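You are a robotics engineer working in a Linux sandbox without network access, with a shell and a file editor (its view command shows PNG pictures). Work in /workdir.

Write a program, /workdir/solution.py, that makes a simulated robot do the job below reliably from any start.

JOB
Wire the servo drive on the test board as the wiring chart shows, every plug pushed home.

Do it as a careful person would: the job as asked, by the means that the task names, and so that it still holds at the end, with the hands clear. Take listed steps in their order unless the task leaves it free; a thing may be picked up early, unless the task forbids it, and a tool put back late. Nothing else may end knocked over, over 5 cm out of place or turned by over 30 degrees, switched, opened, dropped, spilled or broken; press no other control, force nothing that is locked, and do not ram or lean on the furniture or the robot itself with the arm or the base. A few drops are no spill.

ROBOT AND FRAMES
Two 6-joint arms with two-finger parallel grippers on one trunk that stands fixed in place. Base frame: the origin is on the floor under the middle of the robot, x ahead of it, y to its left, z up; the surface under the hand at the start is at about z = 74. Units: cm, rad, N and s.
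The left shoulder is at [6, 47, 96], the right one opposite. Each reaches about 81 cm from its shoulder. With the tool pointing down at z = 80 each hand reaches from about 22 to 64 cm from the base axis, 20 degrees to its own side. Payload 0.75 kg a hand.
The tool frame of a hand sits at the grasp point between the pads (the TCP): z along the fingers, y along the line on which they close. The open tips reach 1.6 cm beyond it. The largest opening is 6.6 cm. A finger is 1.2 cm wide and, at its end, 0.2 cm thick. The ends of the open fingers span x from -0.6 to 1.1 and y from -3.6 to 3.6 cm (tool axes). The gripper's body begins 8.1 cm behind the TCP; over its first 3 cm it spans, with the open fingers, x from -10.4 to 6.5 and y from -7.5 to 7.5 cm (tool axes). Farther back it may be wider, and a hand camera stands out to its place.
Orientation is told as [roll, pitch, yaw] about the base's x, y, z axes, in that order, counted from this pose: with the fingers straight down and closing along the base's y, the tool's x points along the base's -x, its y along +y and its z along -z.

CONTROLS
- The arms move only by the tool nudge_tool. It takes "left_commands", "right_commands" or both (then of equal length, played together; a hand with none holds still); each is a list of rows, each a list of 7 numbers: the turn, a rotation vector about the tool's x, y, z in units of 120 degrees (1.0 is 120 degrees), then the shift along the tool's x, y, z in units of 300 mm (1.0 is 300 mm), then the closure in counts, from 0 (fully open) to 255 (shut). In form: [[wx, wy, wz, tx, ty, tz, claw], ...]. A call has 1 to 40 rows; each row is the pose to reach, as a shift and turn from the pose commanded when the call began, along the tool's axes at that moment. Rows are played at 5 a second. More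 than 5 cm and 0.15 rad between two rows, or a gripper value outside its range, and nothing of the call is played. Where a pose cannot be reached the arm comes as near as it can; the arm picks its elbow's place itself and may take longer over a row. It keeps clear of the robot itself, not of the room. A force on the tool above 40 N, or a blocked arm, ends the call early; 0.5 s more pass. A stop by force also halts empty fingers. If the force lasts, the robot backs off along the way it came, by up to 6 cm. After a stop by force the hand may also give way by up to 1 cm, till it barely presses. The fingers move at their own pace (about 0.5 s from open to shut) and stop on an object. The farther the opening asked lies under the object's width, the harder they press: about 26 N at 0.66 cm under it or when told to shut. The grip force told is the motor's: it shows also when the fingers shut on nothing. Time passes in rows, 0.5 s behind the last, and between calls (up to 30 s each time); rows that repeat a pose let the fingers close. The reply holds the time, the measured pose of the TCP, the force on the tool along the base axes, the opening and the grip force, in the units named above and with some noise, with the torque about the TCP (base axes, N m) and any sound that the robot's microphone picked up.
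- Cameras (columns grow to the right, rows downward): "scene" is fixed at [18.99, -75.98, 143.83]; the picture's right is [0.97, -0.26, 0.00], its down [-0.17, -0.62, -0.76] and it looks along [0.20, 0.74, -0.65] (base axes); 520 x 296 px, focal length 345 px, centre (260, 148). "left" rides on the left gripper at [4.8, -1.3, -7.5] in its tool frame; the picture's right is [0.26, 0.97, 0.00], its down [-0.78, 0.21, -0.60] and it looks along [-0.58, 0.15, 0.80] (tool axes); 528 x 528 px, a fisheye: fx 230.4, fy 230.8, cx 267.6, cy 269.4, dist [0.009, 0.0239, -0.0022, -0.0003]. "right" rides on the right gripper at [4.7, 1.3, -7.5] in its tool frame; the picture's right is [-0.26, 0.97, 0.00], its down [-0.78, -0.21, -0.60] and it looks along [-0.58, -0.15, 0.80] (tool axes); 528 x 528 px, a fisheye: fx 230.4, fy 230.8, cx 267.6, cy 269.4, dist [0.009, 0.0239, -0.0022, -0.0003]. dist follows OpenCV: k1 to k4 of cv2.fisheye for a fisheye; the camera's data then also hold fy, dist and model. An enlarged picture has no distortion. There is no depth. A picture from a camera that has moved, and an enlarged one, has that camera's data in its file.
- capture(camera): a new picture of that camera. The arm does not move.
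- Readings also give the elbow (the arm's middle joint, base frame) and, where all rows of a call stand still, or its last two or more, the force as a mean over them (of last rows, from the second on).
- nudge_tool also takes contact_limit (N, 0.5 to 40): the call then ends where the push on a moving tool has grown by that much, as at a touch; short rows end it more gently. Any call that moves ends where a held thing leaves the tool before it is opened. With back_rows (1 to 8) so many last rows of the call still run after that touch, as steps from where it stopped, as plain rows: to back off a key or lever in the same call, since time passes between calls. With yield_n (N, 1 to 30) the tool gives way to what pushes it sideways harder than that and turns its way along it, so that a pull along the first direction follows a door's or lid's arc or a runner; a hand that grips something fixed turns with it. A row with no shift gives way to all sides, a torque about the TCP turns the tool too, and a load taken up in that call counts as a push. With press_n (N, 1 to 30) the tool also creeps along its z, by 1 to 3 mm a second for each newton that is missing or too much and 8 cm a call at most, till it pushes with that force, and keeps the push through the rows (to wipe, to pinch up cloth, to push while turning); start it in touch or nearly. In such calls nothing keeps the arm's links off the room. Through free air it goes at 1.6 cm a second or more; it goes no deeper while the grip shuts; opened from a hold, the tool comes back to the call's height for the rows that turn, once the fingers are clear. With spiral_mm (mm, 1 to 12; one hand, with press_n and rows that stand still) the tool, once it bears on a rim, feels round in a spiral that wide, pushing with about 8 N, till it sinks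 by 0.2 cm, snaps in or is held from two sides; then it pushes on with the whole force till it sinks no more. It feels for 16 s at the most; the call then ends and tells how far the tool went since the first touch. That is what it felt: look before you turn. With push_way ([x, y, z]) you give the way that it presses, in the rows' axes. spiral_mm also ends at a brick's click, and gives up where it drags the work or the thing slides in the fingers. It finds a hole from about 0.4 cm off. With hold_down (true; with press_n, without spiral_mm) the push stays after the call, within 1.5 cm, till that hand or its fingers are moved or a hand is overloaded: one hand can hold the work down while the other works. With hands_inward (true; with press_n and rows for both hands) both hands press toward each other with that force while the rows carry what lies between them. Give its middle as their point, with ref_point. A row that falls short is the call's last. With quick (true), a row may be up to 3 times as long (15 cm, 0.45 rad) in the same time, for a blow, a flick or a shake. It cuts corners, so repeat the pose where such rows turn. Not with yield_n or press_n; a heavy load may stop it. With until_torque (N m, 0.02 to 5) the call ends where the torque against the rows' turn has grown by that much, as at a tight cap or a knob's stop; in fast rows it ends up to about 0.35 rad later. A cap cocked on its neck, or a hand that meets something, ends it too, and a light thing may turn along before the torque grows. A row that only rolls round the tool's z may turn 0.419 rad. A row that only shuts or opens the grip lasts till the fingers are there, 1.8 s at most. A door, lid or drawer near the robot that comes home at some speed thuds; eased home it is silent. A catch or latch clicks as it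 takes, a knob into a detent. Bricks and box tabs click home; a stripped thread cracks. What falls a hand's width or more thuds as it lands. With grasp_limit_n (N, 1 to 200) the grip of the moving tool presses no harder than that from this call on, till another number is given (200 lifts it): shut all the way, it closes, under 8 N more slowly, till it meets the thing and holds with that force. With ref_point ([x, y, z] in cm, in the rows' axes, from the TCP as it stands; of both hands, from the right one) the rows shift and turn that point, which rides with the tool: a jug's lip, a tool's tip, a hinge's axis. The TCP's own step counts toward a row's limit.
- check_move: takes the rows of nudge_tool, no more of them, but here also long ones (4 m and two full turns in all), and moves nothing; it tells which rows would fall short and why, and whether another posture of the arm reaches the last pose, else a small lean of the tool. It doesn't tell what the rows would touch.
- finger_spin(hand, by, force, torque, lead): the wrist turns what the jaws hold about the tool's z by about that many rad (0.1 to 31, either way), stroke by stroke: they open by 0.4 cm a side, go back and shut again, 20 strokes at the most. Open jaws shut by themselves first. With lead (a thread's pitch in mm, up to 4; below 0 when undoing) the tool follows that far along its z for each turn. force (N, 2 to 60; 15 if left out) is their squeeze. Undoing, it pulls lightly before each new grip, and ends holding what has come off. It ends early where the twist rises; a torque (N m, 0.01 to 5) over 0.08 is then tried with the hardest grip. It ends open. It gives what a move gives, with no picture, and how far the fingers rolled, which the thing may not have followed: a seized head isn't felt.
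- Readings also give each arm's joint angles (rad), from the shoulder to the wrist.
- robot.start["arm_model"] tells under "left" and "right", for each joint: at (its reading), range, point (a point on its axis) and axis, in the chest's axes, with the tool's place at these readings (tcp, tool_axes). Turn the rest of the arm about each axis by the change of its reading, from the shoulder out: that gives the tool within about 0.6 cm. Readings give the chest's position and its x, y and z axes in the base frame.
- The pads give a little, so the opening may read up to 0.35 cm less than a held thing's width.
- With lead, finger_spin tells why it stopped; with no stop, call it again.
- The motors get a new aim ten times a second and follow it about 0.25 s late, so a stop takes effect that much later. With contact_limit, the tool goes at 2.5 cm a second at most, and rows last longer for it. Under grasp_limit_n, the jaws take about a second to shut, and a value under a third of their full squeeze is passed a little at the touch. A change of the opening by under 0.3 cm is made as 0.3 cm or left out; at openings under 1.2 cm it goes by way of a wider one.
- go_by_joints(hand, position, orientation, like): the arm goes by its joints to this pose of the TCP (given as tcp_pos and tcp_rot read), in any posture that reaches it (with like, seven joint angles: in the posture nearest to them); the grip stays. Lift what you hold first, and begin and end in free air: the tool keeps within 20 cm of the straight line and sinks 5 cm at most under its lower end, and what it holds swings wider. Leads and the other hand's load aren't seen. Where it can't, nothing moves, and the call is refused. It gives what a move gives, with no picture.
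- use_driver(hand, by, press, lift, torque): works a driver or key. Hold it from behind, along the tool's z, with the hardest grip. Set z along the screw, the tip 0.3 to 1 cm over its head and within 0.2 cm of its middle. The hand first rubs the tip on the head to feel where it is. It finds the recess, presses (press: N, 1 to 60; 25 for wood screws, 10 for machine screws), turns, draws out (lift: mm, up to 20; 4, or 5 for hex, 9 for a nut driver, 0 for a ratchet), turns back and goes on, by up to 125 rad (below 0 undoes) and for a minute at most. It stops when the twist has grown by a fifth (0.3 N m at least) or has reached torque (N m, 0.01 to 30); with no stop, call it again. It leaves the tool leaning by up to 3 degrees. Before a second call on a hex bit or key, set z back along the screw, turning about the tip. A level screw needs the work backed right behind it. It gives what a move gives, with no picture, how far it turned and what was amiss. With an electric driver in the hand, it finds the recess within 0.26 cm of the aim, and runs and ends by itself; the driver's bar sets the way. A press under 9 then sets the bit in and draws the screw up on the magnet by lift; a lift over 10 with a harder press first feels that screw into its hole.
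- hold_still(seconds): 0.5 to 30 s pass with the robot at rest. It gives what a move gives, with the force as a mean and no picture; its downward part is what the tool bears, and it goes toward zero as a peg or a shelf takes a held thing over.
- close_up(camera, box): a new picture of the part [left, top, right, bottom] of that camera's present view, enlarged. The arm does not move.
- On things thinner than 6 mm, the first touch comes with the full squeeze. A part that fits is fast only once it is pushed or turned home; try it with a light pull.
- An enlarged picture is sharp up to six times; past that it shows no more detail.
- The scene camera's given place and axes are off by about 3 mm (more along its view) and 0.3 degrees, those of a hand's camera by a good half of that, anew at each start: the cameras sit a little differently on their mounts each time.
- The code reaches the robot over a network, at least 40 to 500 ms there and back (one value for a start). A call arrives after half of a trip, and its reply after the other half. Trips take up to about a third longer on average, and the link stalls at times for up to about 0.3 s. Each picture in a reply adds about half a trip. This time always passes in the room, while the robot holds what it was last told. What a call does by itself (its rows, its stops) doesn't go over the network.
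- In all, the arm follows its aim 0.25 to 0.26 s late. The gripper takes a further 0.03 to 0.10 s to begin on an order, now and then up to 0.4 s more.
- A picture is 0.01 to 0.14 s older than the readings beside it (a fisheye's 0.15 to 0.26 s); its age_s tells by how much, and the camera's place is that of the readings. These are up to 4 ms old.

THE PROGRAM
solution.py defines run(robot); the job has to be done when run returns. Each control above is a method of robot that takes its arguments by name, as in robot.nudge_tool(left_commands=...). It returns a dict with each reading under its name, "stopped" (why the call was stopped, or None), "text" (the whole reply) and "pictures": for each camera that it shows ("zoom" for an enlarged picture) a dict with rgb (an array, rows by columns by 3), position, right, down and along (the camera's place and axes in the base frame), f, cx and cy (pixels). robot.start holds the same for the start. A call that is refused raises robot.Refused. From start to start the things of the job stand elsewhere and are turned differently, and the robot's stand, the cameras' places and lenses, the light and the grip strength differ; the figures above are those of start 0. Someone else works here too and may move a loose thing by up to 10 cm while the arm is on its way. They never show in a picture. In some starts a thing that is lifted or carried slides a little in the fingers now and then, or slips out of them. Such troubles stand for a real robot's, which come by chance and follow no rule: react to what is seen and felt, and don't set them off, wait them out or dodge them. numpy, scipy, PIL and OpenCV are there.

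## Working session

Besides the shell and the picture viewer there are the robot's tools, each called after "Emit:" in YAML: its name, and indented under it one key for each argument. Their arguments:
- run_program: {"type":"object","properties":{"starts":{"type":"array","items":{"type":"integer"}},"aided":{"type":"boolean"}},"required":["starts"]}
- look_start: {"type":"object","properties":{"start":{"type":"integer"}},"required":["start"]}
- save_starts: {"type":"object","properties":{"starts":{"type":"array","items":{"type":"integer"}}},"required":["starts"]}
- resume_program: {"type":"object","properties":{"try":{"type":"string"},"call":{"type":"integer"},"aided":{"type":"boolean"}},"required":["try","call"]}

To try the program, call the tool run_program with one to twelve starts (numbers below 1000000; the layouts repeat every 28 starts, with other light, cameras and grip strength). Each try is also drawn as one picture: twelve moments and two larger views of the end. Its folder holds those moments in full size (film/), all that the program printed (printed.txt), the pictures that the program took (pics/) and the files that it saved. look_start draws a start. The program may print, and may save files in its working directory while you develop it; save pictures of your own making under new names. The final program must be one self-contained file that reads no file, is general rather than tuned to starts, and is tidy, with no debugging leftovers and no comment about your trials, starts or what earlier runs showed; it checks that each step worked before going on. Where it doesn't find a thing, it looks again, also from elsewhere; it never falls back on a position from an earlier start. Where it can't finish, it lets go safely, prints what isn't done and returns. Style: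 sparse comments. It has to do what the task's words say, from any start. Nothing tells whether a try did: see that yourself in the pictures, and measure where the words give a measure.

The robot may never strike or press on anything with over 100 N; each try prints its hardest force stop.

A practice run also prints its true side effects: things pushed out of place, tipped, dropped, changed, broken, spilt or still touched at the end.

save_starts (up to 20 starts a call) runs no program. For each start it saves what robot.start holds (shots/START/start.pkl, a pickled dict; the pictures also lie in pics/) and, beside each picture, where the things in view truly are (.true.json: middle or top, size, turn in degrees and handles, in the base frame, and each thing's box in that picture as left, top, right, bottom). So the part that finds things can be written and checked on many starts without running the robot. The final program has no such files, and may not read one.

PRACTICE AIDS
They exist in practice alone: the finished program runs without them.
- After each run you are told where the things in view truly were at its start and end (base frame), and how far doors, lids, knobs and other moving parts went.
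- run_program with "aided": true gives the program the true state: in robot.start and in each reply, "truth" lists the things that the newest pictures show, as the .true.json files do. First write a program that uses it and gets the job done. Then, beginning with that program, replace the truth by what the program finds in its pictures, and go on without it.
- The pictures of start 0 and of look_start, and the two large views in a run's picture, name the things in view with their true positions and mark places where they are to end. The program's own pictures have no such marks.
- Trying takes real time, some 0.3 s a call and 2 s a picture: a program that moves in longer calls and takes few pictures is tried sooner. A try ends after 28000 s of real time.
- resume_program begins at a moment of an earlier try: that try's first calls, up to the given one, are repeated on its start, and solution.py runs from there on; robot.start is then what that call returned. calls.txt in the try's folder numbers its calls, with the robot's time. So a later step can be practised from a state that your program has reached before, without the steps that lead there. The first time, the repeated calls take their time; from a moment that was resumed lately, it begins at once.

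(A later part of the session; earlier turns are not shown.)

```bash
cd /workdir && cat src/g_job.py
```

```text
# ---------------------------------------------------------------- the job

# Sideways and upward offsets (cm) with which a socket is tried, one after the other.
FEELERS = [(0, 0), (0, 0), (0, 0.2), (0, -0.2), (0.2, 0), (-0.2, 0)]
# Inner leads come before those whose loops would lie round them.
ORDER = ["POWER", "SENSOR", "PEDAL", "KEYS", "LAMP"]
PUSHES = [12, 15, 18, 21, 24, 27, 37]
PATIENCE = 14


class Job:
    def __init__(self, robot):
        self.robot, self.cal = robot, Calibration()
        self.arms = [Arm(robot, hand, self.cal) for hand in SIDE]
        self.arms[0].partner, self.arms[1].partner = self.arms[::-1]
        self.planner = Planner(self.cal)
        self.leads = self.planner.leads
        self.troubles = (Trouble, robot.Refused)
        self.troubles = Exception  #DEV
        self.chance = np.random.default_rng(0)
        # Counted for each socket:
        self.tries, self.misses, self.tows, self.relays, self.turns, self.reseats = (Counter() for _ in range(6))

    # ------------------------------------------------------------ looking

    def look_from(self, arm, T):
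        """A placed picture from that pose, and the socket marks that it shows."""
        arm.travel(T, HIGH, settle=2)
        view = arm.look()
        return view, self.cal.observe(view)

    def view_from(self, arm, x, base_y, z, yaw=0.0, lean=0.0):
        arm.claw = claw_for(OPEN)
        return self.look_from(arm, tool_pose(self.planner.spot(x, base_y * arm.side, z), yaw * arm.side, lean))[0]

    def park(self, arm):
        return self.view_from(arm, -7, 35, 22)

    def clear_for(self, arm):
        """Parks the other arm if it is still out."""
        there = arm.partner.pose()[:3, 3]
        if there[2] < 19 or abs(apply(self.cal.board(), there)[1]) < 30:
            self.park(arm.partner)

    def nearer_arm(self, T):
        arm = min(self.arms, key=lambda arm: arm.extension(T))
        self.clear_for(arm)
        arm.claw = claw_for(OPEN)
        return arm

    def prepare(self):
        """Calibrates both arms on the socket labels and reads the chart."""
        for arm in self.arms:
            arm.jump(inverse(self.cal.board()) @ tool_pose([30, 35 * arm.side, 98], 0, 0.3))
        colours = None
        for arm in self.arms:
            for place in ([31, 8, 94], [28, 14, 96], [33, 2, 92], [30, 20, 94]):
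                arm.move(inverse(self.cal.board()) @ tool_pose(np.multiply(place, [1, arm.side, 1]), 0, 0.9), settle=2)
                if self.cal.acquire(arm.look()):
                    break
            else:
                raise Trouble("the board was not found")
            views = [arm.last] + [self.view_from(arm, *pose) for pose in (
                (-14, 5, 10, 0, 0.8), (-12, 10, 7, 0, 0.45), (-15, 18, 9, 0.8, 0.45), (-13, 18, 9, -0.9, 0.45))]
            for view in views:
                colours = colours or read_chart(view)
            for base_y in (14, 22, 8, 28, 2) * 2:
                colours = colours or read_chart(self.view_from(arm, -14, base_y, 14, 0, 1.0))
            self.park(arm)
        if not colours:
            raise Trouble("the chart could not be read")
        say(self.cal.x[:4], '\n', self.cal.x[4:16], '\n', self.cal.x[16:])  #DEV
        self.leads += [Lead(word, colour) for word, colour in colours.items()]

    def survey(self):
        views = []
        for arm in self.arms:
            self.clear_for(arm)
            views += [self.view_from(arm, -7, 12, 22), self.park(arm)]
        return Survey(views, self.leads)

    def search(self, lead, end):
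        """Looks from close by for a plug at the end of a lead's course."""
        T = tool_pose([np.clip(end[0], -20, -4) - 1, end[1], HIGH + 2], 0, 0.25)
        view, _ = self.look_from(self.nearer_arm(T), T)
        shapes = [lead] + [Lead(lead.word, lead.colour, True)] * lead.flat
        found = distinct([plug for shape in shapes for plug in find_plugs(view, shape)])
        say('NB search', [round(s, 2) for s, _ in found])  #DEV
        return next((lead.lying(*P[:2, 3], bearing(P)) for _, P in found if distance(P[:3, 3], end) < 5), None)

    def examine(self, arm, lead, y, T):
        """Depth and pitch of the plug in the socket at y, as seen from T; zeros if there is none."""
        wide, marks = self.look_from(arm, T)
        view = arm.zoom(wide, [-1.8, y, 0], 60)
        view.maps["black"] = -3 * np.log(cv2.GaussianBlur(grey_of(view), (0, 0), 1.5) + 15)
        P, agreement = best_fit(view, lead, [plugged(y), plugged(y, 0.5)], [0.4, 0.03, 0.03, 0, 0.05, 0.04], 0.3, pivot=NOSE)
        hole_shows = (SOCKETS.index((lead.word, y)), 2) in marks
        say('examine', lead.colour, y, lead.filled.get(y), step_between(plugged(y), P), round(agreement, 2), int(hole_shows), true(arm, lead, y * EY))  #DEV
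        note(word=lead.word, P=inverse(view.T) @ P, txt=f'{agreement:.2f}', socket=y)  #DEV
        if hole_shows or agreement < 0.3:
            return 0.0, 0.0
        # The outline looks a little small, which puts the plug too far in and its rear too low.
        return max(apply(P, NOSE * EX)[0] - 0.13, 0.1), step_between(plugged(y), P)[4] + 0.025

    def depths(self, lead, y):
        """How deep a plug sits in the socket at y, as seen from one place after another."""
        for x in (-4, -6, -5):
            T = tool_pose([x, y, HIGH], 0, 0.5)
            yield self.examine(self.nearer_arm(T), lead, y, T)[0]

    def inspect(self):
        """Looks at every plug that counts as home, more strictly if one was heard to pop; tells whether they all are."""
        least = TIP - (0.17 if any(arm.popped for arm in self.arms) else 0.55)
        fine = True
        for y, lead in sorted((y, lead) for lead in self.leads for y, home in lead.filled.items() if home):
            if not any(depth > least for depth in self.depths(lead, y)):
                say('NB not home', lead.colour, y)  #DEV
                fine = lead.filled[y] = False
        for arm in self.arms:
            arm.popped = False
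        return fine

    # ------------------------------------------------------------ on the table

    def sight(self, view, lead, P):
        """Refines the pose of a plug that lies near P, flat or on its edge."""
        fits = []
        for shape in [lead] + [Lead(lead.word, lead.colour, True)] * (lead.width > 2):
            Q, agreement = fit_plug(view, shape, shape.lying(*P[:2, 3], bearing(P)), [0.5, 0.5, 0.1, 0, 0.03, 0.2], 0.7)
            fits.append((plug_scores(view, shape, Q[None])[0] + 0.5 * agreement - 0.15 * (shape is not lead), Q))
        score, Q = max(fits, key=lambda fit: fit[0])
        say('close', step_between(P, Q), [round(f[0], 2) for f in fits])  #DEV
        note(word=lead.word, P=inverse(view.T) @ Q, txt=f'{score:.2f}')  #DEV
        if score < 0.45:
            raise Trouble("the plug is not where it was seen")
        return Q

    def clear_grip(self, arm, view, lead, P, grip, y, usable):
        """Shifts the grip along the plug to where no other lead is in the fingers' way."""
        others = [other for other in self.leads if other is not lead]
        across = np.linspace(-1, 1, 7) * lead.width / 2
        beside = lead.width / 2 + np.array([0.25, 0.5, 0.75])
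        choices = []
        for along in (-0.55, -0.1, -1.0, 0.35):
            xs = along + np.linspace(-0.8, 0.8, 9)
            on_top = share_of(view, others, apply(P, patch(xs, 0.6 * across) + 0.8 * EZ))
            above = share_of(view, [other for other in others if other.filled],
                             apply(P, patch(along + np.linspace(-0.8, 2.6, 18), 1.4 * across) + 0.8 * EZ))
            next_to = share_of(view, others, apply(P, patch(xs, np.r_[beside, -beside]) - 0.3 * EZ))
            choice = grip.changed(along=along, gap=0.3 * (next_to > 0.08))
            if usable(choice):
                choices.append((on_top + above + 0.3 * next_to + 0.02 * abs(along + 0.5),
                                on_top + above + max(next_to - 0.2, 0), choice))
            say('  along', along, np.array([on_top, above, next_to]), usable(choice))  #DEV
        if not choices:
            raise Trouble("the plug is out of reach")
        _, covered, choice = min(choices, key=lambda choice: choice[0])
        if covered > 0.1 + 0.05 * self.tows[y]:
            raise Entangled("another lead lies over the plug")
        return choice

    def pick(self, arm, lead, P, grip, y, direct):
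        """Takes the plug that lies near P and lifts it; returns its frame on the tool."""

        def usable(choice):
            return self.planner.can_take(arm, lead, P, choice) and (
                not direct or self.planner.cost(arm, lead, y, choice) < np.inf)

        self.clear_for(arm)
        arm.claw = claw_for(lead.width + grip.play)
        for _ in range(3):
            view, _ = self.look_from(arm, shifted(grip.on(lead, P), 5 * EZ))
            Q = self.sight(view, lead, P)
            moved = step_between(P, Q)
            P = lead.lying(Q[0, 3], Q[1, 3], bearing(Q))
            grip = grip if usable(grip) else next(filter(usable, GRIPS), grip)
            if np.abs(moved[:2]).max() < 0.8 and abs(moved[5]) < 0.2:
                break
        grip = self.clear_grip(arm, view, lead, P, grip, y, usable)
        T = grip.on(lead, P)
        arm.claw = claw_for(lead.width + grip.play)
        arm.move(shifted(T, 2.5 * EZ), T, shift=1.5)
        say('down', step_between(T, arm.pose()), 'dz', round(arm.pose()[2, 3] - T[2, 3], 2), arm.force(), arm.reply['stopped'])  #DEV
        if arm.reply["stopped"] or arm.pose()[2, 3] - T[2, 3] + grip.gap > 0.9:
            raise Entangled("the fingers came down on something")
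        arm.grip(0)
        say('grip', arm.width(), arm.reply['stopped'])  #DEV
        if not lead.height - 0.3 < arm.width() < lead.width + 0.03 + lead.flat * abs(grip.tilt):
            raise Trouble("the fingers did not close on the plug alone")
        held = inverse(grip.offset(lead))
        held[[0, 2], 3] = apply(inverse(arm.pose()), Q[:3, 3])[[0, 2]]
        back = shifted(T, 1.5 * EZ - 2.5 * P[:3, 0])
        if not self.planner.fits(arm, back, lead.width):
            back = shifted(T, 1.5 * EZ)
        arm.move(shifted(T, 0.7 * EZ), back, shifted(back, 5 * EZ), settle=0)
        self.check_hold(arm, lead)
        return held

    def check_hold(self, arm, lead):
        if arm.width() < lead.height - 0.4:
            raise Trouble("the plug has slipped out")
        if arm.reply["stopped"]:
            raise Entangled("the hand was stopped")

    def lay_down(self, arm, lead, T):
        arm.travel(shifted(T, 3 * EZ), HIGH - 2, settle=0)
        arm.move(shifted(T, 0.15 * EZ), shift=1.5)
        arm.grip(arm.width() + 1.3)
        arm.move(shifted(T, -1.5 * T[:3, 2]), shifted(T, 6 * EZ - 1.5 * T[:3, 2]), settle=0)

    def put_back(self, arm, lead, held, places):
        """Lays the plug on the first of these places that the arm reaches."""
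        T = next((Q @ inverse(held) for Q in places if self.planner.can_lay(arm, lead, Q @ inverse(held))), None)
        if T is None:
            raise Trouble("no place to lay the plug")
        self.lay_down(arm, lead, T)

    def turn_over(self, arm, lead, held, places, y):
        """Lays a plug that stood on its edge onto its broad side."""
        self.turns[y] += 1
        for Q in places:
            T = Q @ rolled(0.95 * (-1) ** self.turns[y] * arm.side) @ inverse(held)
            T = shifted(T, (TABLE - apply(T, hand_points(arm.width() + 1.3))[:, 2].min()) * EZ)
            if self.planner.can_lay(arm, lead, T) and self.cal.joints(arm.hand, T)[4] > 0.2:
                say('NB turn over', Q[:2, 3], round(bearing(Q), 2))  #DEV
                return self.lay_down(arm, lead, T)
        raise Trouble("no place to turn the plug over")

    def draw_out(self, arm, lead, held, survey):
        """Pulls a lead lengthwise to its own side, so that its far plug comes out from under the others."""
        inner, far = lead.sockets[1] * lead.side, survey.courses[lead][0, 1] * lead.side
        strands = [at * lead.side for other in self.leads for at in other.filled if far - 4 < at * lead.side < inner]
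        if survey.overlaid(lead) and far < inner - 6:
            strands.append(inner - 6)
        x = np.clip(survey.courses[lead][:, 0].mean(), -20, -10)
        for short in range(0, 20, 2) if strands else ():
            y = lead.side * (max(strands) + 5 + lead.span - short)
            T = frame(turn(EZ * lead.side), [x, y, 2.0]) @ inverse(held)
            if self.planner.fits(arm, T, lead.width):
                say('NB draw', round(y), short)  #DEV
                return arm.travel(T, 2.0)

    def tow(self, survey, lead, y):
        """Pinches the cord and pulls the plug out into the open."""
        self.tows[y] += 1
        self.misses[y] = 0
        plan = self.planner.towing(self.arms, survey.pulls(lead, y, self.chance))
        if plan is None:
            raise Trouble("the cord is out of reach")
        arm, T, shift = plan
        say('PLAN', lead.colour, y, arm.hand, '[TOW direct', T[:2, 3], round(heading(T), 2), shift[:2], 'end', survey.courses[lead][-1, :2])  #DEV
        self.clear_for(arm)
        arm.claw = claw_for(2.0)
        view, _ = self.look_from(arm, shifted(T, 5 * EZ))
        offsets = np.linspace(-2, 2, 41)
        points = apply(T, patch(np.linspace(-0.3, 1.3, 9), offsets) + 1.3 * EZ)
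        seen = view.sample(points[None], cord(view, lead.colour))[0].reshape(9, -1).mean(0)
        best = np.argmax(gaussian_filter1d(seen, 2) - 0.08 * np.abs(offsets))
        if seen[best] < 0.15:
            raise Trouble("the cord is not where it was seen")
        end, T = shifted(T, shift), shifted(T, offsets[best] * T[:3, 1])
        arm.move(shifted(T, 4 * EZ), T, shift=1.5)
        arm.grip(0)
        say('grip', arm.width(), arm.reply['stopped'], offsets[best], seen[best])  #DEV
        if arm.width() < 1.0:
            arm.move(shifted(T, 2 * EZ), shifted(end, 2 * EZ), shifted(end, 0.3 * EZ), shift=1.5)
        self.let_go(arm)

    def let_go(self, arm):
        """Opens the fingers and lifts the hand clear."""
        if arm.claw == 255:
            arm.grip(arm.width() + 1.2)
        here = arm.pose()
        arm.move(shifted(here, EZ * max(HIGH - here[2, 3], 0)), settle=0)

    # ------------------------------------------------------------ at the sockets

    def in_hand(self, arm, lead, held):
        """Measures where the plug sits in the fingers, against the labels where they show."""
        wide = arm.look()
        self.cal.observe(wide)
        tool = arm.pose()
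        expected = (tool if arm.mount is None else wide.T @ inverse(arm.mount)) @ held
        view = arm.zoom(wide, apply(expected, 0.3 * EX), 68)
        starts = [stepped(expected, [0, 0, up, 0, pitch, 0]) for up, pitch in ((0, 0), (0, 0.11), (0.3, -0.11))]
        P, _ = best_fit(view, lead, starts, [0.4, 0.06, 0.3, 0.03 * lead.flat, 0.1, 0.03], 0.4, lead.flat)
        say('in hand', step_between(expected, P), round(_, 2), 0, arm.width())  #DEV
        note(word=lead.word, P=inverse(view.T) @ P, txt=f'{_:.2f}', board=P, held=held)  #DEV
        # Seen from behind, a pitch looks larger than it is, and the tip higher and farther out.
        nose = stepped(P, [NOSE - 0.07, 0, 0, 0, 0.016 - 0.1 * step_between(expected, P)[4], 0])
        return inverse(tool) @ stepped(nose, [-NOSE, 0, 0, 0, 0, 0])

    def plug_in(self, arm, lead, taken, y):
        held = taken
        arm.snapped, arm.off = False, np.zeros(3)
        say('EXP', round(arm.extension(plugged(y) @ inverse(held)), 1))  #DEV
        for number, feeler in enumerate(FEELERS):
            if number < 2:
                arm.move(plugged(y, -2.5, 1.0) @ inverse(held), plugged(y, -2.0) @ inverse(held), shift=1.0, settle=2)
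                self.check_hold(arm, lead)
                held = self.in_hand(arm, lead, taken)
            hole = y * EY + np.r_[0, feeler]
            if self.enter(arm, lead, held, hole):
                return self.seat(arm, lead, held, y, hole)
            arm.move(shifted(arm.pose(), -2.2 * EX), shift=0.6, settle=0)
            self.check_hold(arm, lead)
            arm.regain_aim()
        raise Trouble("the plug does not go in")

    def enter(self, arm, lead, held, hole):
        """Runs the tip up to the hole and pushes lightly; tells whether it has gone in."""

        def tool(depth, up=0.0):
            return plugged(hole[1], depth, hole[2] + up) @ inverse(held)

        def depth():
            return apply(arm.pose() @ held, NOSE * EX)[0]

        tip = lambda: apply(arm.pose() @ held, NOSE * EX) - hole  #DEV
        arm.tell = lambda: say('  run', tip(), true(arm, lead, hole))  #DEV
        arm.run_up(tool(-2.5, 1.0), tool(-1.5), tool(-0.45))
        arm.move(shifted(tool(0.1), arm.off), shift=0.3)
        say('  in', tip(), true(arm, lead, hole))  #DEV
        for force, least in ((4, -1), (8, 0.0), (12, 0.1), (15, 0.25)):
            stopped = arm.bear(tool(0.2), hole, force * EX)
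            say(f'  E{force}', tip(), np.round(arm.push()), true(arm, lead, hole), extra(arm) or '')  #DEV
            if stopped or not least < depth() < 0.3:
                break
        say('enter', force, round(depth(), 2))  #DEV
        return arm.snapped or depth() > 0.25

    def drive(self, arm, lead, held, hole, forces):
        """Pushes or pulls a plug in its socket with these forces in turn, straight and without side force."""
        aside, up = 0.0, 0.0
        for force in forces:
            nose, middle = apply(arm.pose() @ held, [NOSE * EX, -0.5 * EX]) - hole
            if arm.snapped or not arm.aim_known or not 0 < nose[0] < TIP + 0.6:
                break
            aside = np.clip(aside - 0.4 * arm.push()[1] * (force > PUSHES[0]), -6, 6)
            up = np.clip(up - 0.6 * middle[2], -0.4, 0.4)
            P = plugged(hole[1] + np.clip(middle[1], -0.2, 0.2), nose[0], hole[2] + up)
            arm.bear(P @ inverse(held), hole, force * EX + aside * EY)
            say(f'  F{force}', *(apply(arm.pose() @ held, [NOSE * EX, -0.5 * EX]) - hole), np.round(arm.push()), true(arm, lead, hole), round(aside), str(extra(arm) or '')[:40])  #DEV
            used = force  #DEV
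        say('push', locals().get('used', 0), round(apply(arm.pose() @ held, NOSE * EX)[0], 2), 'SNAP' * arm.snapped)  #DEV
        if arm.aim_known:
            arm.bear(arm.pose(), hole, 0 * EX)
        return apply(arm.pose() @ held, NOSE * EX)[0]

    def seat(self, arm, lead, held, y, hole):
        """Pushes ever harder till the plug snaps home; then lets go."""
        lead.filled[y] = False
        self.drive(arm, lead, held, hole, PUSHES)
        here = arm.pose()
        arm.grip(lead.width + 1.3)
        arm.move(shifted(here, 2 * EZ - 0.3 * EX), shifted(here, HIGH * EZ - 2 * EX), settle=0)
        lead.filled[y] = arm.snapped

    def reseat(self, lead, y):
        """Takes hold of a plug that stands proud of its socket and pushes it home, or at times plugs it in anew."""
        self.reseats[y] += 1
        choices = [(self.planner.cost(arm, lead, y, grip) + 0.4 * self.chance.random(), arm, grip)
                   for arm in self.arms for grip in (Grip(lean) for lean in (0.4, 0.5, 0.6, 0.72))]
        _, arm, grip = min(choices, key=lambda choice: choice[0])
        say('PLAN', lead.colour, y, arm.hand, [round(v, 2) for v in vars(grip).values()], 'direct RESEAT')  #DEV
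        held = inverse(rolled(self.planner.pushing(arm, lead, y, grip.offset(lead))[1]) @ grip.offset(lead))
        self.clear_for(arm)
        arm.claw, arm.snapped, arm.off = claw_for(lead.width + 1.3), False, np.zeros(3)
        depth, pitch = self.examine(arm, lead, y, plugged(y, -1.0, 4.0) @ inverse(held))
        if not depth:
            del lead.filled[y]
            return
        T = frame(turn(EY * pitch), [depth, y, 0]) @ plugged(0, 0) @ inverse(held)
        arm.tell = lambda: say('  run', (arm.pose() - T)[:3, 3], true(arm, lead, y * EY))  #DEV
        arm.run_up(shifted(T, 1.5 * EZ - 0.8 * EX), shifted(T, -0.8 * EX), T)
        arm.grip(0)
        say('grip', arm.width(), arm.reply['stopped'], true(arm, lead, y * EY))  #DEV
        arm.move(shifted(plugged(y, depth) @ inverse(held), arm.off))
        if self.reseats[y] % 3 == 0 and self.drive(arm, lead, held, y * EY, -np.array(PUSHES) - 8) <= 0:
            say('NB pulled out')  #DEV
            del lead.filled[y]
            arm.move(plugged(y, -2.5) @ inverse(held), shift=0.6, settle=0)
            arm.regain_aim()
            return self.deliver(arm, lead, held, y, [lead.lying(-11, y, 0)])
        self.seat(arm, lead, held, y, y * EY)

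    def deliver(self, arm, lead, held, y, places):
        """Plugs in what the hand holds before the socket, or else lays it down."""
        try:
            self.plug_in(arm, lead, held, y)
        except self.troubles:
            if y not in lead.filled and arm.width() > 1:
                self.put_back(arm, lead, held, places)
            raise

    # ------------------------------------------------------------ the order of things

    def urgency(self, survey, lead):
        """A lead that is begun comes first, then those that lie on top and in front."""
        tries = sum(self.tries[y] for y in lead.sockets)
        return (12 * len(lead.filled) - 3 * survey.overlaid(lead) - 0.5 * ORDER.index(lead.word)
                + 0.05 * survey.courses[lead][:, 0].mean() - 20 * (tries // 9))

    def advance(self, leads):
        """Brings one plug into its socket, or nearer to that."""
        survey = self.survey()
        lead = max(leads, key=lambda lead: self.urgency(survey, lead))
        y = lead.free()[0]
        self.tries[y] += 1
        P = survey.next_plug(lead)
        say(' ', [(l.colour, len(survey.plugs[l]), survey.overlaid(l)) for l in leads], survey.courses[lead][-1, :2], survey.would_hook(lead, y))  #DEV
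        if P is None:
            P = self.search(lead, survey.courses[lead][-1])
        if P is None:
            for at in lead.free():
                if any(self.depths(lead, at)):
                    say('NB found in socket', lead.colour, at)  #DEV
                    lead.filled[at] = False
                    return
        if P is None or self.misses[y] > 1 or self.tows[y] < 3 and survey.would_hook(lead, y):
            return self.tow(survey, lead, y)
        effort, grip, arm = min(((*self.planner.direct(arm, lead, P, y), arm) for arm in self.arms), key=lambda c: c[0])
        least = min(self.planner.cost(arm, lead, y, grip) for arm in self.arms for grip in PLAIN)
        say('   effort', y, round(effort, 2), round(least, 2))  #DEV
        Q = None
        if effort > least + 1 + self.relays[y]:
            self.relays[y] += 1
            arm, grip, Q = self.planner.relay(self.arms, lead, P, y, survey.places(lead, P, y)) or (arm, grip, None)
        if grip is None:
            return self.tow(survey, lead, y)
        say('PLAN', lead.colour, y, arm.hand, [round(v, 2) for v in vars(grip).values()], 'direct' if Q is None else (Q[:2, 3], round(bearing(Q), 2)))  #DEV
        try:
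            self.handle(survey, arm, lead, P, grip, y, Q)
        except self.troubles as trouble:
            self.misses[y] += 1 + isinstance(trouble, Entangled)
            raise

    def handle(self, survey, arm, lead, P, grip, y, Q):
        """Takes the plug at P to the place Q on the table or, without one, into the socket at y."""
        held = self.pick(arm, lead, P, grip, y, Q is None)
        try:
            if lead.flat and arm.width() < (lead.width + lead.height) / 2 - 0.11:
                return self.turn_over(arm, lead, held, survey.places(lead, P, y), y)
            if Q is not None:
                return self.put_back(arm, lead, held, [Q, *survey.places(lead, Q, y)])
            if not lead.filled:
                self.draw_out(arm, lead, held, survey)
            level = held @ rolled(-self.planner.pushing(arm, lead, y, inverse(held))[1])
            arm.travel(plugged(y, -3.0, 3.0) @ inverse(level), HIGH - 1, settle=0)
        except self.troubles:
            if arm.width() > 1:
                self.put_back(arm, lead, held, [P, *survey.places(lead, P, y)])
            raise
        self.deliver(arm, lead, level, y, survey.places(lead, lead.lying(-12, y, 0), y))

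    def step(self):
        """Does the next thing; tells whether there is more to do."""
        for lead in self.leads:
            for y, home in lead.filled.items():
                if not home and self.reseats[y] < PATIENCE:
                    self.reseat(lead, y)
                    return True
        leads = [lead for lead in self.leads if lead.free() and self.tries[lead.free()[0]] < PATIENCE]
        if not leads:
            return not self.inspect()
        self.advance(leads)
        return True

    def work(self):
        for _ in range(90):
            if not checkpoint(self): return  #DEV
            try:
                if not self.step():
                    return
            except self.troubles as trouble:
                say('TROUBLE', trouble, '' if isinstance(trouble, Trouble) else '\n' + traceback.format_exc())  #DEV
                self.withdraw()

    def withdraw(self):
        for arm in self.arms:
            try:
                self.let_go(arm)
                self.park(arm)
            except self.troubles:
                pass


def run(robot):
    job = Job(robot)
    try:
        job.prepare()
        job.work()
    except job.troubles as trouble:
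        print("Stopped:", trouble)
    job.withdraw()
    for lead in job.leads:
        for y in lead.sockets:
            if not lead.filled.get(y):
                print(f"Not done: the {lead.colour} lead is not home in a {lead.word} socket.")
```

```bash
cd /workdir && cat src/d_plugs.py src/f_plan.py
```

```text
# ---------------------------------------------------------------- plugs

BODY, TIP = 3.2, 1.0
# Width and height, or the diameter, of each plug's body and of its tip.
SHAPES = {"POWER": ((2.2, 1.5), (1.8, 0.85)), "SENSOR": ((1.6, 1.4), (1.2, 0.65)),
          "PEDAL": ((1.6,), (0.95,)), "KEYS": ((1.6,), (0.95,)), "LAMP": ((1.6,), (0.55,))}
NOSE = BODY / 2 + TIP
COLOURS = ("black", "yellow", "blue", "green", "red")
TABLE_RGB = np.array([125.0, 145.0, 120.0])
TABLE_AREA = grid((-1.0, 38.0, TABLE), -EY, -EX, 162, 51, 0.5)


def prism(size, rear, front, bevel):
    """Corners of a box or cylinder along x, with bevelled edges."""
    if len(size) == 1:
        circle = np.stack([f(np.arange(20) * np.pi / 10) for f in (np.cos, np.sin)], -1)
        ends, middle = circle * (size[0] / 2 - bevel), circle * size[0] / 2
    else:
        square, half = np.array([[1, 1], [1, -1], [-1, -1], [-1, 1]]), np.array(size) / 2
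        ends, middle = square * (half - bevel), np.r_[square * (half - [bevel, 0]), square * (half - [0, bevel])]
    return np.array([(x, *p) for x, ring in ((rear, ends), (rear + bevel, middle), (front - bevel, middle), (front, ends))
                     for p in ring])


def rounded_box(size, radius):
    ways = unit(np.array([way for way in np.ndindex(3, 3, 3) if max(way) == 2]))
    corner = np.array(size) / 2 - radius * (1 - ways)
    return np.concatenate([corner * (2 * np.array(signs) - 1) for signs in np.ndindex(2, 2, 2)])


BOOT = prism((0.85,), -BODY / 2 - 3, -BODY / 2, 0)


class Lead:
    """A lead with its two sockets. A plug's frame sits in the middle of its body, with x toward the tip."""

    def __init__(self, word, colour, on_edge=False):
        self.word, self.colour = word, colour
        size, tip = (part[::-1] if on_edge else part for part in SHAPES[word])
        self.width, self.height, self.flat = size[0], size[-1], len(size) == 2
        self.body = rounded_box((BODY, *size), 0.25) if self.flat else prism(size, -BODY / 2, BODY / 2, 0.06)
        self.tip = prism(tip, BODY / 2, NOSE, 0.03)
        self.sockets = sorted((y for name, y in SOCKETS if name == word), key=abs, reverse=True)
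        self.side = np.sign(self.sockets[0])
        self.span = 51.0 if word == "LAMP" else 37.5  # from the middle of one plug to that of the other
        self.filled = {}  # for each socket with a plug in it: whether that is home

    def free(self):
        return [y for y in self.sockets if y not in self.filled]

    def lying(self, x, y, yaw):
        return frame(turn(EZ * yaw), [x, y, TABLE + self.height / 2])


def plugged(y, depth=TIP, z=0.0):
    """A plug whose tip is that deep in the socket at y."""
    return frame(np.eye(3), [depth - NOSE, y, z])


def rolled(angle):
    return frame(turn(EX * angle), np.zeros(3))


def bearing(P):
    return np.arctan2(P[1, 0], P[0, 0])


def ramp(value, low, high):
    return np.clip((value - low) / (high - low), 0, 1).astype(np.float32)


def table_gains(view):
    """Colour gains that give the table its standard colour; None if too little of it shows."""
    rgb, inside = view.sample(TABLE_AREA)
    seen = rgb[inside & view.past_fingers(TABLE_AREA)].astype(float) + 1
    if len(seen) < 300:
        return None
    return TABLE_RGB / np.median(seen / seen[:, 1:2], axis=0) / np.percentile(seen[:, 1], 60)


def colour_maps(rgb, gains):
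    """For each colour, how much every pixel looks like it (0 to 1)."""
    r, g, b = np.moveaxis(cv2.GaussianBlur(rgb * gains.astype(np.float32), (0, 0), 0.6), -1, 0)
    total = r + g + b + 20
    tint = cv2.GaussianBlur((g - (r + b) / 2) / total, (0, 0), 0.8)
    top = np.maximum(np.maximum(r, g), b)
    spread = (top - np.minimum(np.minimum(r, g), b)) / total
    like = cv2.resize(ramp(np.abs(tint - 0.06), 0.035, 0.02) * ramp(spread, 0.16, 0.12) * ramp(g, 40, 80), (66, 66),
                      interpolation=cv2.INTER_AREA)
    small = cv2.resize(g, (66, 66), interpolation=cv2.INTER_AREA)
    level = cv2.GaussianBlur(like ** 2 * small, (0, 0), 3) + 0.002 * TABLE_RGB[1]
    light = g / cv2.resize(level / (cv2.GaussianBlur(like ** 2, (0, 0), 3) + 0.002), g.shape[::-1])
    return {"red": ramp((r - np.maximum(g, b)) / total, 0.0, 0.33),
            "yellow": ramp((np.minimum(r, g) - b) / total, 0.03, 0.22) * ramp(light, 0.3, 0.6),
            "green": ramp((g - np.maximum(r, b)) / total, 0.06, 0.21),
            "blue": ramp((b - np.maximum(r, g)) / total, -0.03, 0.2),
            "black": ramp(light, 1.0, 0.72) * ramp(tint, 0.06, 0.02) * ramp(spread, 0.2, 0.1),
            "black cord": ramp(light * top / (g + 1), 0.72, 0.5) * ramp(tint, 0.075, 0.05) * ramp(spread, 0.16, 0.1),
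            "white": ramp((r - g) / total, -0.04, -0.012) * ramp(light, 0.8, 1.0) * ramp(spread, 0.18, 0.11)}


def cord(view, colour):
    """The colour map that suits a thin cord."""
    return view.maps.get(colour + " cord", view.maps[colour])


def share_of(view, leads, points):
    """The share of these points that shows any of these leads."""
    seen = [view.sample(points[None], cord(view, lead.colour))[0] for lead in leads]
    return ramp(np.max(seen, axis=0), 0.35, 0.7).mean() if leads else 0.0


def fit_plug(view, lead, T, spread, reach, with_tip=False, pivot=0.0):
    """Refines a plug's pose on the board from its outline; also returns the share of it that agrees."""
    start = inverse(view.T) @ T
    free = np.flatnonzero(spread)

    def place(x):
        step = np.zeros(6)
        step[free] = x
        step[:3] += pivot * (EX - turn(step[3:])[:, 0])
        return stepped(start, step)

    def edges_of(x):
        here = place(x)
        points, normals = hull_points(view, here, lead.body, 64)
        boot = view.pixels(apply(here, BOOT))
        keep = ~within(view.pixels(apply(here, points)), boot)
        groups = [(view, view.maps[lead.colour], place, points[keep], normals[keep])]
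        if with_tip:
            points, normals = hull_points(view, here, lead.tip, 48)
            keep = ~within(view.pixels(apply(here, points)), view.pixels(apply(here, lead.body)))
            if keep.sum() > 3:
                groups.append((view, view.maps["white"], place, points[keep], normals[keep]))
        return groups

    x, agreement = fit_outline(edges_of, np.asarray(spread)[free], np.repeat(np.geomspace(reach, 0.07, 5), 2))
    return view.T @ place(x), agreement


def best_fit(view, lead, starts, *arguments, **options):
    """The fit that agrees best, of those from several starting poses; the first has a slight edge."""
    fits = [fit_plug(view, lead, T, *arguments, **options) for T in starts]
    return max(fits, key=lambda fit: fit[1] + 0.02 * (fit is fits[0]))


def within(uv, corners):
    outline = cv2.convexHull(corners.astype(np.float32))
    return np.array([cv2.pointPolygonTest(outline, (float(u), float(v)), False) >= 0 for u, v in uv])


def patch(xs, ys):
    return np.array([(x, y, 0.0) for x in xs for y in ys])


def plug_scores(view, lead, poses):
    """How well a plug at each pose explains the colours: on its body and boot, and not round it."""
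    half = lead.width / 2

    def mean(image, points):
        uv = view.project(np.einsum("nij,kj->nki", poses[:, :3, :3], points) + poses[:, None, :3, 3])
        return cv2.remap(image, uv.astype(np.float32), None, cv2.INTER_LINEAR).mean(1)

    own, top = view.maps[lead.colour], 0.35 * EZ
    body = mean(own, patch(np.linspace(-1.3, 1.3, 7), np.array([-1, 0, 1]) * (half - 0.25)))
    boot = mean(own, patch([-2.0, -2.4, -2.9], [0]))
    flanks = mean(own, patch([-1.2, 0, 1.2], [-half - 0.8, half + 0.8]))
    behind = mean(own, patch([-2.6, -3.1], [-0.8, 0.8]))
    tip = patch([2.2, 2.5], [-0.35, 0, 0.35]) + top * lead.flat
    score = body + 0.3 * (boot - 1) - 0.5 * flanks - 0.3 * behind - 0.4 * mean(own, tip)
    if lead.flat:
        score += (0.5 if lead.colour == "black" else 0.2) * (mean(view.maps["white"], tip) - 0.8)
    return score


def find_plugs(view, lead):
    """Plugs of this lead that lie on the table: score and pose, the best first."""
    pitch = 0.2
    area = grid((-0.4, 37.8, TABLE + 0.8), -EY, -EX, 402, 130, pitch)
    own, inside = view.sample(area, view.maps[lead.colour])
    usable = inside & view.past_fingers(area) & (np.linalg.norm(area - view.T[:3, 3], axis=-1) < 1.7 * (view.T[2, 3] - TABLE))
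    disc = cv2.getStructuringElement(cv2.MORPH_ELLIPSE, (9, 9)).astype(np.float32)
    thick = cv2.filter2D(np.clip(own, 0, 1) * usable, -1, disc / disc.sum(), borderType=cv2.BORDER_CONSTANT)
    found = []
    for _ in range(8):
        _, best, _, (u, v) = cv2.minMaxLoc(thick)
        if best < 0.42:
            break
        cv2.circle(thick, (u, v), 13, 0, -1)
        x, y, _ = area[v, u]
        poses = np.array([stepped(lead.lying(x, y, yaw), [along, across, 0, 0, 0, 0])
                          for yaw in np.arange(32) * np.pi / 16
                          for along in np.arange(-1.2, 1.3, 0.3) for across in (-0.3, 0, 0.3)])
        T = poses[np.argmax(plug_scores(view, lead, poses))]
        T, agreement = fit_plug(view, lead, T, [0.4, 0.4, 0.08, 0, 0, 0.2], 0.4)
        score = plug_scores(view, lead, T[None])[0] + 0.5 * (agreement - 0.7)
        ends = apply(T, patch([-2.6, 2.6], [-1, 1]))
        if score > 0.3 and (view.shows(view.project(ends)) & view.past_fingers(ends)).all():
            found.append((score, T))
    return distinct(found)


def distinct(found):
    kept = []
    for score, T in sorted(found, key=lambda item: -item[0]):
        if all(np.linalg.norm(T[:2, 3] - other[:2, 3]) > 1.5 + 1.2 * (score < 0.55) for _, other in kept):
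            kept.append((score, T))
    return kept
# ---------------------------------------------------------------- planning

HIGH = 7.0
PLATFORM_FRONT, PLATFORM_TOP = 18.7, 86.0
# What stands on the board: least x, least y, greatest y and top.
FIXTURES = [(-0.15, -39.0, 31.0, 3.5), (1.5, -13.0, 31.0, 5.4), (3.3, -38.0, -26.0, 15.2),
            (14.0, -45.0, 45.0, 30.0)]
FINGER = np.array([(x, y, z) for z, thick in zip(np.linspace(1.6, -5, 8), (0.1, 0.7, 1.3, 1.6, 1.9, 2.2, 2.5, 2.6))
                   for x in (0.1 - 0.364 * (1.6 - z), 1.0 + 0.333 * (1.6 - z)) for y in (0, thick)])
HAND = np.array([(x, y, -7.3) for x in (-2, 2) for y in np.linspace(-7.6, 7.6, 11)]
                + [(x, y, z) for x, z in ((6.6, -7), (-7, -9), (-10.3, -9.6), (-11.3, -12)) for y in (-2.6, 0, 2.6)])


def hand_points(opening):
    finger = FINGER + EY * opening / 2
    return np.r_[finger, finger * [1, -1, 1], HAND]


class Grip:
    """How the fingers take a plug: leaning along it, tilted round it, turned, and where along its body."""

    def __init__(self, lean, tilt=0.0, twist=0.0, along=-0.55, play=1.3, gap=0.0):
        self.lean, self.tilt, self.twist, self.along, self.play, self.gap = lean, tilt, twist, along, play, gap

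    def changed(self, **values):
        return Grip(**{**vars(self), **values})

    def cost(self):
        return abs(self.lean - 0.5) + 3 * abs(self.tilt) + 2 * abs(np.sin(self.twist))

    def offset(self, lead):
        """The tool's frame on the plug once the fingers have squared it."""
        sin, cos = np.sin(self.lean), np.cos(self.lean)
        lowest = self.gap - lead.height / 2 + (lead.width + self.play) / 2 * abs(np.sin(self.tilt))
        up = 1.6 * cos + sin + lowest / np.cos(self.tilt)
        way = np.sign(np.cos(self.twist))
        return tool_pose([self.along - way * (up * sin - 0.55) / cos, 0, up], np.pi * (way < 0), self.lean)

    def on(self, lead, P):
        """The tool's pose to take the plug that lies at P."""
        turned = turn(EZ * (bearing(P) + np.arctan(np.tan(self.twist)))) @ turn(EX * self.tilt)
        return frame(turned, P[:3, 3]) @ self.offset(lead)


GRIPS = sorted((Grip(lean, tilt, twist, play=0.9 if tilt else 1.3) for lean in (0.0, 0.15, 0.3, 0.4, 0.5, 0.6, 0.72)
                for tilt in (0, 0.13, -0.13, 0.25, -0.25, 0.38, -0.38) for twist in (0, 0.25, -0.25)), key=Grip.cost)
PLAIN = [grip for grip in GRIPS if not grip.tilt and not grip.twist]
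REVERSED = [grip.changed(twist=np.pi) for grip in GRIPS if not grip.twist and grip.lean < 0.5]


class Planner:
    """Tells which poses and grips are within reach and clear of the furniture."""

    def __init__(self, calibration):
        self.cal, self.leads = calibration, []

    def spot(self, x, base_y, z):
        B = self.cal.board()
        return np.array([x, (base_y - B[1, 3] - B[1, 0] * x) / B[1, 1], z])

    def fits(self, arm, T, opening, own=None):
        if not arm.reaches(T, 0.03):
            return False
        points = hand_points(opening)
        x, y, z = apply(T, points).T
        plugs = [(-5.5, at - lead.width / 2 - 0.3, at + lead.width / 2 + 0.3, 1.1)
                 for lead in self.leads for at in lead.filled if at != own]
        if any(((x > front) & (y > low) & (y < high) & (z < top)).any() for front, low, high, top in FIXTURES + plugs):
            return False
        read = apply(forward(arm.hand, self.cal.joints(arm.hand, T)), points)
        return z.min() > TABLE - 0.4 and not ((read[:, 0] < PLATFORM_FRONT) & (read[:, 2] < PLATFORM_TOP)).any()

    def can_take(self, arm, lead, P, grip):
        T = grip.on(lead, P)
        return self.fits(arm, T, lead.width + grip.play) and arm.reaches(shifted(T, EZ * (HIGH - T[2, 3])))

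    def pushing(self, arm, lead, y, offset):
        """Cost and roll of the plug with which this arm best pushes it in at y; the cost is infinite if it can't."""
        choices = [(np.inf, 0.0)]
        for roll in (0.0,) if lead.flat else (0.0, 0.15 * arm.side, 0.3 * arm.side):
            poses = [plugged(y, depth, z) @ rolled(roll) @ offset for depth, z in ((TIP, 0), (-2.5, 0), (0, HIGH))]
            cost = 0.02 * max(arm.extension(poses[0]) - 50, 0) ** 2 + abs(roll) + 4 * max(0.28 - offset[0, 2], 0)
            if cost < min(choices)[0] and all(
                    self.fits(arm, T, lead.width + 0.8, y) and self.cal.joints(arm.hand, T)[4] > 0.25 for T in poses):
                choices.append((cost, roll))
        return min(choices)

    def cost(self, arm, lead, y, grip):
        return grip.cost() + self.pushing(arm, lead, y, grip.offset(lead))[0]

    def direct(self, arm, lead, P, y, grips=GRIPS):
        """Cost and best grip for this arm to both take the plug and push it into the socket at y."""
        best = (np.inf, None)
        for grip in grips if arm.near(P) and arm.near(plugged(y)) else ():
            if grip.cost() < best[0] and self.can_take(arm, lead, P, grip):
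                best = min(best, (self.cost(arm, lead, y, grip), grip), key=lambda choice: choice[0])
        return best

    def can_lay(self, arm, lead, T):
        return arm.near(T) and self.fits(arm, T, lead.width + 1.3) and arm.reaches(shifted(T, 9 * EZ))

    def relay(self, arms, lead, P, y, places):
        """Arm, grip and one of these places on the table from which the plug can then be plugged in."""
        costs = {(arm, grip): self.cost(arm, lead, y, grip) for arm in arms for grip in PLAIN}
        takers = [(arm, [grip for grip in PLAIN if costs[arm, grip] < min(costs.values()) + 0.4]) for arm in arms]
        givers = {}
        for grip in GRIPS + REVERSED:
            for arm in arms:
                kind = (arm, grip.lean, grip.twist > 3)
                if kind not in givers and arm.near(P) and self.can_take(arm, lead, P, grip):
                    givers[kind] = (arm, grip)
        for Q in places if givers else ():
            if any(all(self.direct(arm, lead, shifted(Q, -EY * arm.side * spare), y, grips)[1] for spare in (3, 0))
                   for arm, grips in takers if grips):
                for arm, grip in givers.values():
                    if self.can_lay(arm, lead, Q @ grip.offset(lead)):
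                        return arm, grip, Q
        return None

    def towing(self, arms, pulls):
        """Arm, pose for pinching the cord and shift, for the first of these pulls that can be made."""
        for point, yaw, shift in pulls:
            poses = [frame(turn(EZ * (yaw + flip)), [*point[:2], TABLE]) @ rolled(tilt)
                     @ tool_pose([0, 0, 1.6 * np.cos(lean) + np.sin(lean) + abs(tilt) / 2], 0, lean)
                     for lean in (0.15, 0.45) for flip in (0, np.pi) for tilt in (0, 0.22, -0.22)]
            options = [(arm.extension(T) + 8 * abs(heading(T)) + 100 * abs(T[2, 1]), arm, T) for T in poses for arm in arms]
            for _, arm, T in sorted(options, key=lambda option: option[0]):
                if abs(heading(T)) < 2 and all(
                        self.fits(arm, shifted(T, by), 2.0) for by in (0, 10 * EZ, shift, shift + 10 * EZ, shift / 2 + 2 * EZ)):
                    return arm, T, shift
        return None
```

```bash
cd /workdir && cat src/f_survey.py devlog.py att.py
```

```text
# ---------------------------------------------------------------- the table

def distance(a, b):
    return np.linalg.norm((a - b)[..., :2], axis=-1)


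def between(value, a, b):
    return (value - a) * (value - b) < 0


class Survey:
    """What lies on the table: a map of each colour, and each unfinished lead's loose plugs and course."""

    PITCH = 0.25
    AREA = grid((-0.4, 37.8, TABLE + 0.3), -EY, -EX, 322, 104, PITCH)
    SPOTS = grid((-7.0, 34.0, TABLE), -EY, -EX, 37, 8, 2.0).reshape(-1, 3)

    def __init__(self, views, leads):
        self.leads = leads
        self.maps = {colour: np.zeros(self.AREA.shape[:2], np.float32) for colour in COLOURS}
        nearest = np.full(self.AREA.shape[:2], np.inf)
        for view in views:
            far = distance(self.AREA, view.T[:3, 3])
            use = view.shows(view.project(self.AREA)) & view.past_fingers(self.AREA) & (far < nearest)
            nearest[use] = far[use]
            for colour in COLOURS:
                self.maps[colour][use] = np.clip(view.sample(self.AREA, cord(view, colour))[0][use], 0, 1)
            for lead in leads:
                for y in lead.filled:
                    outline = view.project(apply(plugged(y), np.r_[1.2 * lead.body, BOOT]))
                    if view.shows(outline).all():
                        cv2.fillConvexPoly(view.maps[lead.colour], cv2.convexHull(outline.astype(np.int32)), 0)
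        self.plugs = {}
        for lead in leads:
            if lead.free():
                found = distinct([plug for view in views for plug in find_plugs(view, lead)])
                self.plugs[lead] = [P for score, P in found if score > 0.55][:len(lead.free())]
        self.courses = {lead: self.course(lead) for lead in self.plugs}

    def cell(self, points):
        cells = np.rint((self.AREA[0, 0, :2] - points[..., :2]) / self.PITCH).astype(int)
        return tuple(np.moveaxis(np.clip(cells, 0, np.array(self.AREA.shape[:2]) - 1), -1, 0))

    def others(self, lead):
        return np.max([image for colour, image in self.maps.items() if colour != lead.colour], axis=0)

    def space(self, lead):
        """For each cell, how far away the nearest other lead is."""
        free = cv2.GaussianBlur(self.others(lead), (0, 0), 0.7) < 0.4
        return self.PITCH * cv2.distanceTransform(free.astype(np.uint8), cv2.DIST_L2, 3)

    def follow(self, lead, start, end=None):
        """The lead's course from a point to another, or to its far end."""
        own = ramp(self.maps[lead.colour], 0.1, 0.6)
        toll = (1 + 9 * (1 - own) ** 2 * (1 - 0.5 * ramp(self.others(lead), 0.2, 0.6))).ravel()
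        index = np.arange(own.size).reshape(own.shape)
        pairs = np.concatenate([[a.ravel(), b.ravel()] for a, b in (
            (index[1:], index[:-1]), (index[:, 1:], index[:, :-1]),
            (index[1:, 1:], index[:-1, :-1]), (index[1:, :-1], index[:-1, 1:]))], axis=1)
        places, source = self.AREA.reshape(-1, 3), index[self.cell(start)]
        weights = distance(*places[pairs]) * toll[pairs].mean(0)
        cost, before = dijkstra(coo_matrix((weights, pairs), (own.size,) * 2), False, source, True)
        before[source] = source
        run, back = distance(places, places[before]), before
        for _ in range(10):
            run, back = run + run[back], back[back]
        path = [np.argmax(run - 0.3 * cost) if end is None else index[self.cell(end)]]
        while path[-1] != source:
            path.append(before[path[-1]])
        return gaussian_filter1d(places[path[::-1]], 2, axis=0, mode="nearest")

    def course(self, lead):
        """The lead's course, toward the end that is to be plugged in next."""
        ends = [np.array([-5.0, y, 0]) for y in lead.filled] + [P[:3, 3] for P in self.plugs[lead]]
        if not ends:
            thick = cv2.GaussianBlur(self.maps[lead.colour], (0, 0), 2)
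            ends = [self.follow(lead, self.AREA.reshape(-1, 3)[np.argmax(thick)])[-1]]
        course = self.follow(lead, *ends)
        return course if lead.filled or (course[-1, 1] - course[0, 1]) * lead.side > 0 else course[::-1]

    def next_plug(self, lead):
        return next((P for P in self.plugs[lead] if distance(P[:3, 3], self.courses[lead][-1]) < 1.5), None)

    def lies_under(self, lead, other):
        """Whether the other lead hides this one where they cross."""
        own, theirs = self.courses[lead], self.courses[other]
        crossing = self.cell(own[distance(own[:, None], theirs).min(1) < 0.3])
        shares = [self.maps[each.colour][crossing].sum() / (np.median(self.maps[each.colour][self.cell(course)]) + 0.01)
                  for each, course in ((lead, own), (other, theirs))]
        return shares[1] > shares[0] + 0.5

    def overlaid(self, lead):
        """How many loose leads lie on this one."""
        return sum(self.lies_under(lead, other) for other in self.courses if other is not lead)

    def would_hook(self, lead, y):
        """Whether the way to the socket at y leads back over a fixed lead that this one passes."""
        course = self.courses[lead]
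        beside = y + 2 * np.sign(course[-1, 1] - y)
        return abs(course[-1, 1] - y) > 2 and any(
            (between(course[:, 1], beside, course[-1, 1]) & (self.maps[other.colour][self.cell(course)] > 0.4)).any()
            for other in self.leads if other is not lead and other.filled)

    def drawbacks(self, lead, points, y):
        """How badly each point suits a plug that is to go into the socket at y."""
        x, side = points[..., 0], points[..., 1]
        fenced = sum(between(at, y, side + 2.5 * np.sign(side - y)) & (x > -19)
                     for other in self.leads if other is not lead for at in other.filled)
        crowded = 3 - np.minimum(self.space(lead)[self.cell(points)], 3)
        astray = np.maximum(np.abs(x + 15) - 5, 0) + np.maximum(np.abs(side + 2) - 34, 0)
        return 0.6 * astray + 2 * np.minimum(fenced, 2) + crowded + 0.05 * np.abs(side - y)

    def slack(self, lead, points, used=0.0):
        """Whether the lead is long enough to reach each point, less what is used of it."""
        return np.all([distance(points, plugged(at)[:3, 3]) < lead.span - used - 5 for at in lead.filled], axis=0)

    def places(self, lead, P, y):
        """Poses on the table for a plug that comes from P, the best first."""
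        space = self.space(lead)
        costs = self.drawbacks(lead, self.SPOTS, y) + 0.08 * distance(self.SPOTS, P[:3, 3])
        places = []
        for spot, cost in zip(self.SPOTS, np.where(self.slack(lead, self.SPOTS), costs, np.inf)):
            for yaw in np.arange(-3, 4) * np.pi / 6 if cost < np.inf else ():
                Q = lead.lying(*spot[:2], yaw)
                ends = min(space[self.cell(apply(Q, patch([-2.5, 2.5], [0])))].min(), 2)
                places.append((cost + 0.6 * abs(wrap(yaw - bearing(P))) - 0.5 * ends, Q))
        return [Q for _, Q in sorted(places, key=lambda place: place[0])]

    def pulls(self, lead, y, chance):
        """Ways to tow the next plug into the open by its cord: point, direction there and shift; the best first."""
        course, space = self.courses[lead][::-1], self.space(lead)
        run = np.r_[0, np.cumsum(distance(course[1:], course[:-1]))]
        pulls = []
        for length in np.arange(4.5, min(run[-1] - 4, lead.span - 12), 1.0):
            behind, point, ahead = (course[np.searchsorted(run, length + more)] for more in (-1, 0, 1))
            gap = distance(self.SPOTS, course[0])
            moved = np.maximum(gap - length, 0)
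            plug = course[0] + (self.SPOTS - course[0]) * (moved / gap)[:, None]
            costs = (self.drawbacks(lead, plug, y) + 0.8 * np.maximum(5 - moved, 0) + 0.06 * distance(self.SPOTS, point)
                     + 0.08 * length + 3 * max(2 - space[self.cell(point)], 0) + chance.random()
                     + 6 * (self.maps[lead.colour][self.cell(point)] < 0.2))
            costs = np.where(self.slack(lead, self.SPOTS, length) & (distance(self.SPOTS, point) < 26), costs, np.inf)
            yaw = np.arctan2(*(behind - ahead)[1::-1])
            pulls += [(costs[k], point, yaw, (self.SPOTS[k] - point) * [1, 1, 0])
                      for k in np.argsort(costs)[:12] if costs[k] < np.inf]
        return [pull[1:] for pull in sorted(pulls, key=lambda pull: pull[0])]
import pickle,traceback,time
class Logged:
    def __init__(s,robot):
        s.r=robot;s.Refused=robot.Refused;s.start=robot.start;s.log=[];s.n=0;s.t=0;s.add('start',{},robot.start)
    def add(s,name,kw,r):
        e={k:v for k,v in r.items() if k not in('pictures','arm_model')}
        e['pictures']={c:{k:v for k,v in p.items() if k!='rgb'} for c,p in r.get('pictures',{}).items()}
        s.log.append((name,kw,e));s.t=r.get('t',s.t)
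    def __getattr__(s,name):
        def f(**kw):
            r=getattr(s.r,name)(**kw);s.n+=1;s.add(name,kw,r);return r
        return f
    def save(s): pickle.dump(s.log,open('log.pkl','wb'))
OUT=open('o.txt','w');LOG=None;POINTS={}
def say(*a): print(*a,file=OUT,flush=True)
def note(**kw): LOG.log.append(('note',kw,{}))
def extra(a): return [l for l in a.reply['text'].split('\n') if not l.startswith(('left','right','chest','t:','truth','stops so far'))]
def true(a,lead,hole):
    tr=[t for t in a.reply.get('truth') or [] if t['name']==lead.colour+' plug']
    if not tr: return ''
    B=inverse(a.cal.board());t=min(tr,key=lambda t:np.linalg.norm(apply(B,t['centre'])-hole))
    return f"T{apply(B,t['centre'])-hole*[0,1,0]+[2.5,0,0]} {t['yaw']+90-np.degrees(a.cal.x[3]):.0f} {t['tilt']}"
CAP=1200
def checkpoint(job):
    if LOG.t>CAP: return False
    a=job.arms[0];a.play([a.aim])
    POINTS[LOG.n]=dict(x=job.cal.x.copy(),P=job.cal.P.copy(),arms=[{k:v for k,v in vars(a).items() if k in('aim','aim_known','goal','farthest','claw','way','gains')} for a in job.arms],
        leads=[(l.word,l.colour,dict(l.filled)) for l in job.leads],job={k:pickle.loads(pickle.dumps(v)) for k,v in vars(job).items() if k in('tries','misses','tows','relays','turns','reseats','chance')})
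    pickle.dump(POINTS,open('points.pkl','wb'));say(f'== call {LOG.n} t={LOG.t:.0f} cpu={time.process_time():.0f} home {sum(sum(l.filled.values()) for l in job.leads)}');note(point=POINTS[LOG.n]);return True
def resume(job):
    st=pickle.loads(base64.b64decode(STATE));job.cal.x,job.cal.P=st['x'],st['P'];vars(job).update(st['job'])
    for a,s in zip(job.arms,st['arms']): vars(a).update(s)
    for w,c,h in st['leads']: job.leads.append(Lead(w,c));job.leads[-1].filled=h
np.set_printoptions(precision=2,suppress=True,linewidth=200)
main=run
def run(robot):
    global LOG
    LOG=Logged(robot)
    if 'STATE' in globals(): Job.prepare=resume
    try: main(LOG)
    except Exception: say(traceback.format_exc());raise
    finally: say(f'END t={LOG.t:.0f} calls {LOG.n}');LOG.save()
import sys,re,glob
for run in [r for a in sys.argv[1:] for r in sorted(glob.glob(f'runs/{a}*' if '_' not in a else f'runs/{a}'),key=lambda r:int(r.split('start')[1]))]:
    print(run);cur='';last='';t=''
    for l in open(run+'/o.txt'):
        if l.startswith('== call'): t=l.split()[2]+'/'+l.split()[3][2:]
        if l.startswith('PLAN'):
            if cur: print(cur)
            cur=t+' '+' '.join(l.split()[1:4]).replace('left','L').replace('right','R')+' '+l.split()[4].strip('[,')+('' if 'direct' in l else ' RELAY')+(' RS' if 'RESEAT' in l else '')
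        if l.startswith('grip'): cur+=' w'+l.split()[1]
        if l.startswith('  F'): last=l
        if l.startswith('enter'): cur+=' e'+l.split()[2]
        if l.startswith('  F') and 'stopped' in l: cur+=' !'
        if l.startswith('push'): cur+=' '+':'.join(l.split()[1:3])+('SNAP' if 'SNAP' in l else '')
        if l.startswith('TROUBLE'): cur+=' <'+l[8:].replace('the plug ','').replace('the fingers ','')[:22].strip()+'>'
        if l.startswith('NB'): cur+=' {'+l[3:].replace('np.float32','').replace('np.float64','').strip()+'}'
        if l.startswith(('END','Trace')): cur+='\n'+l.strip()
    print(cur)
```

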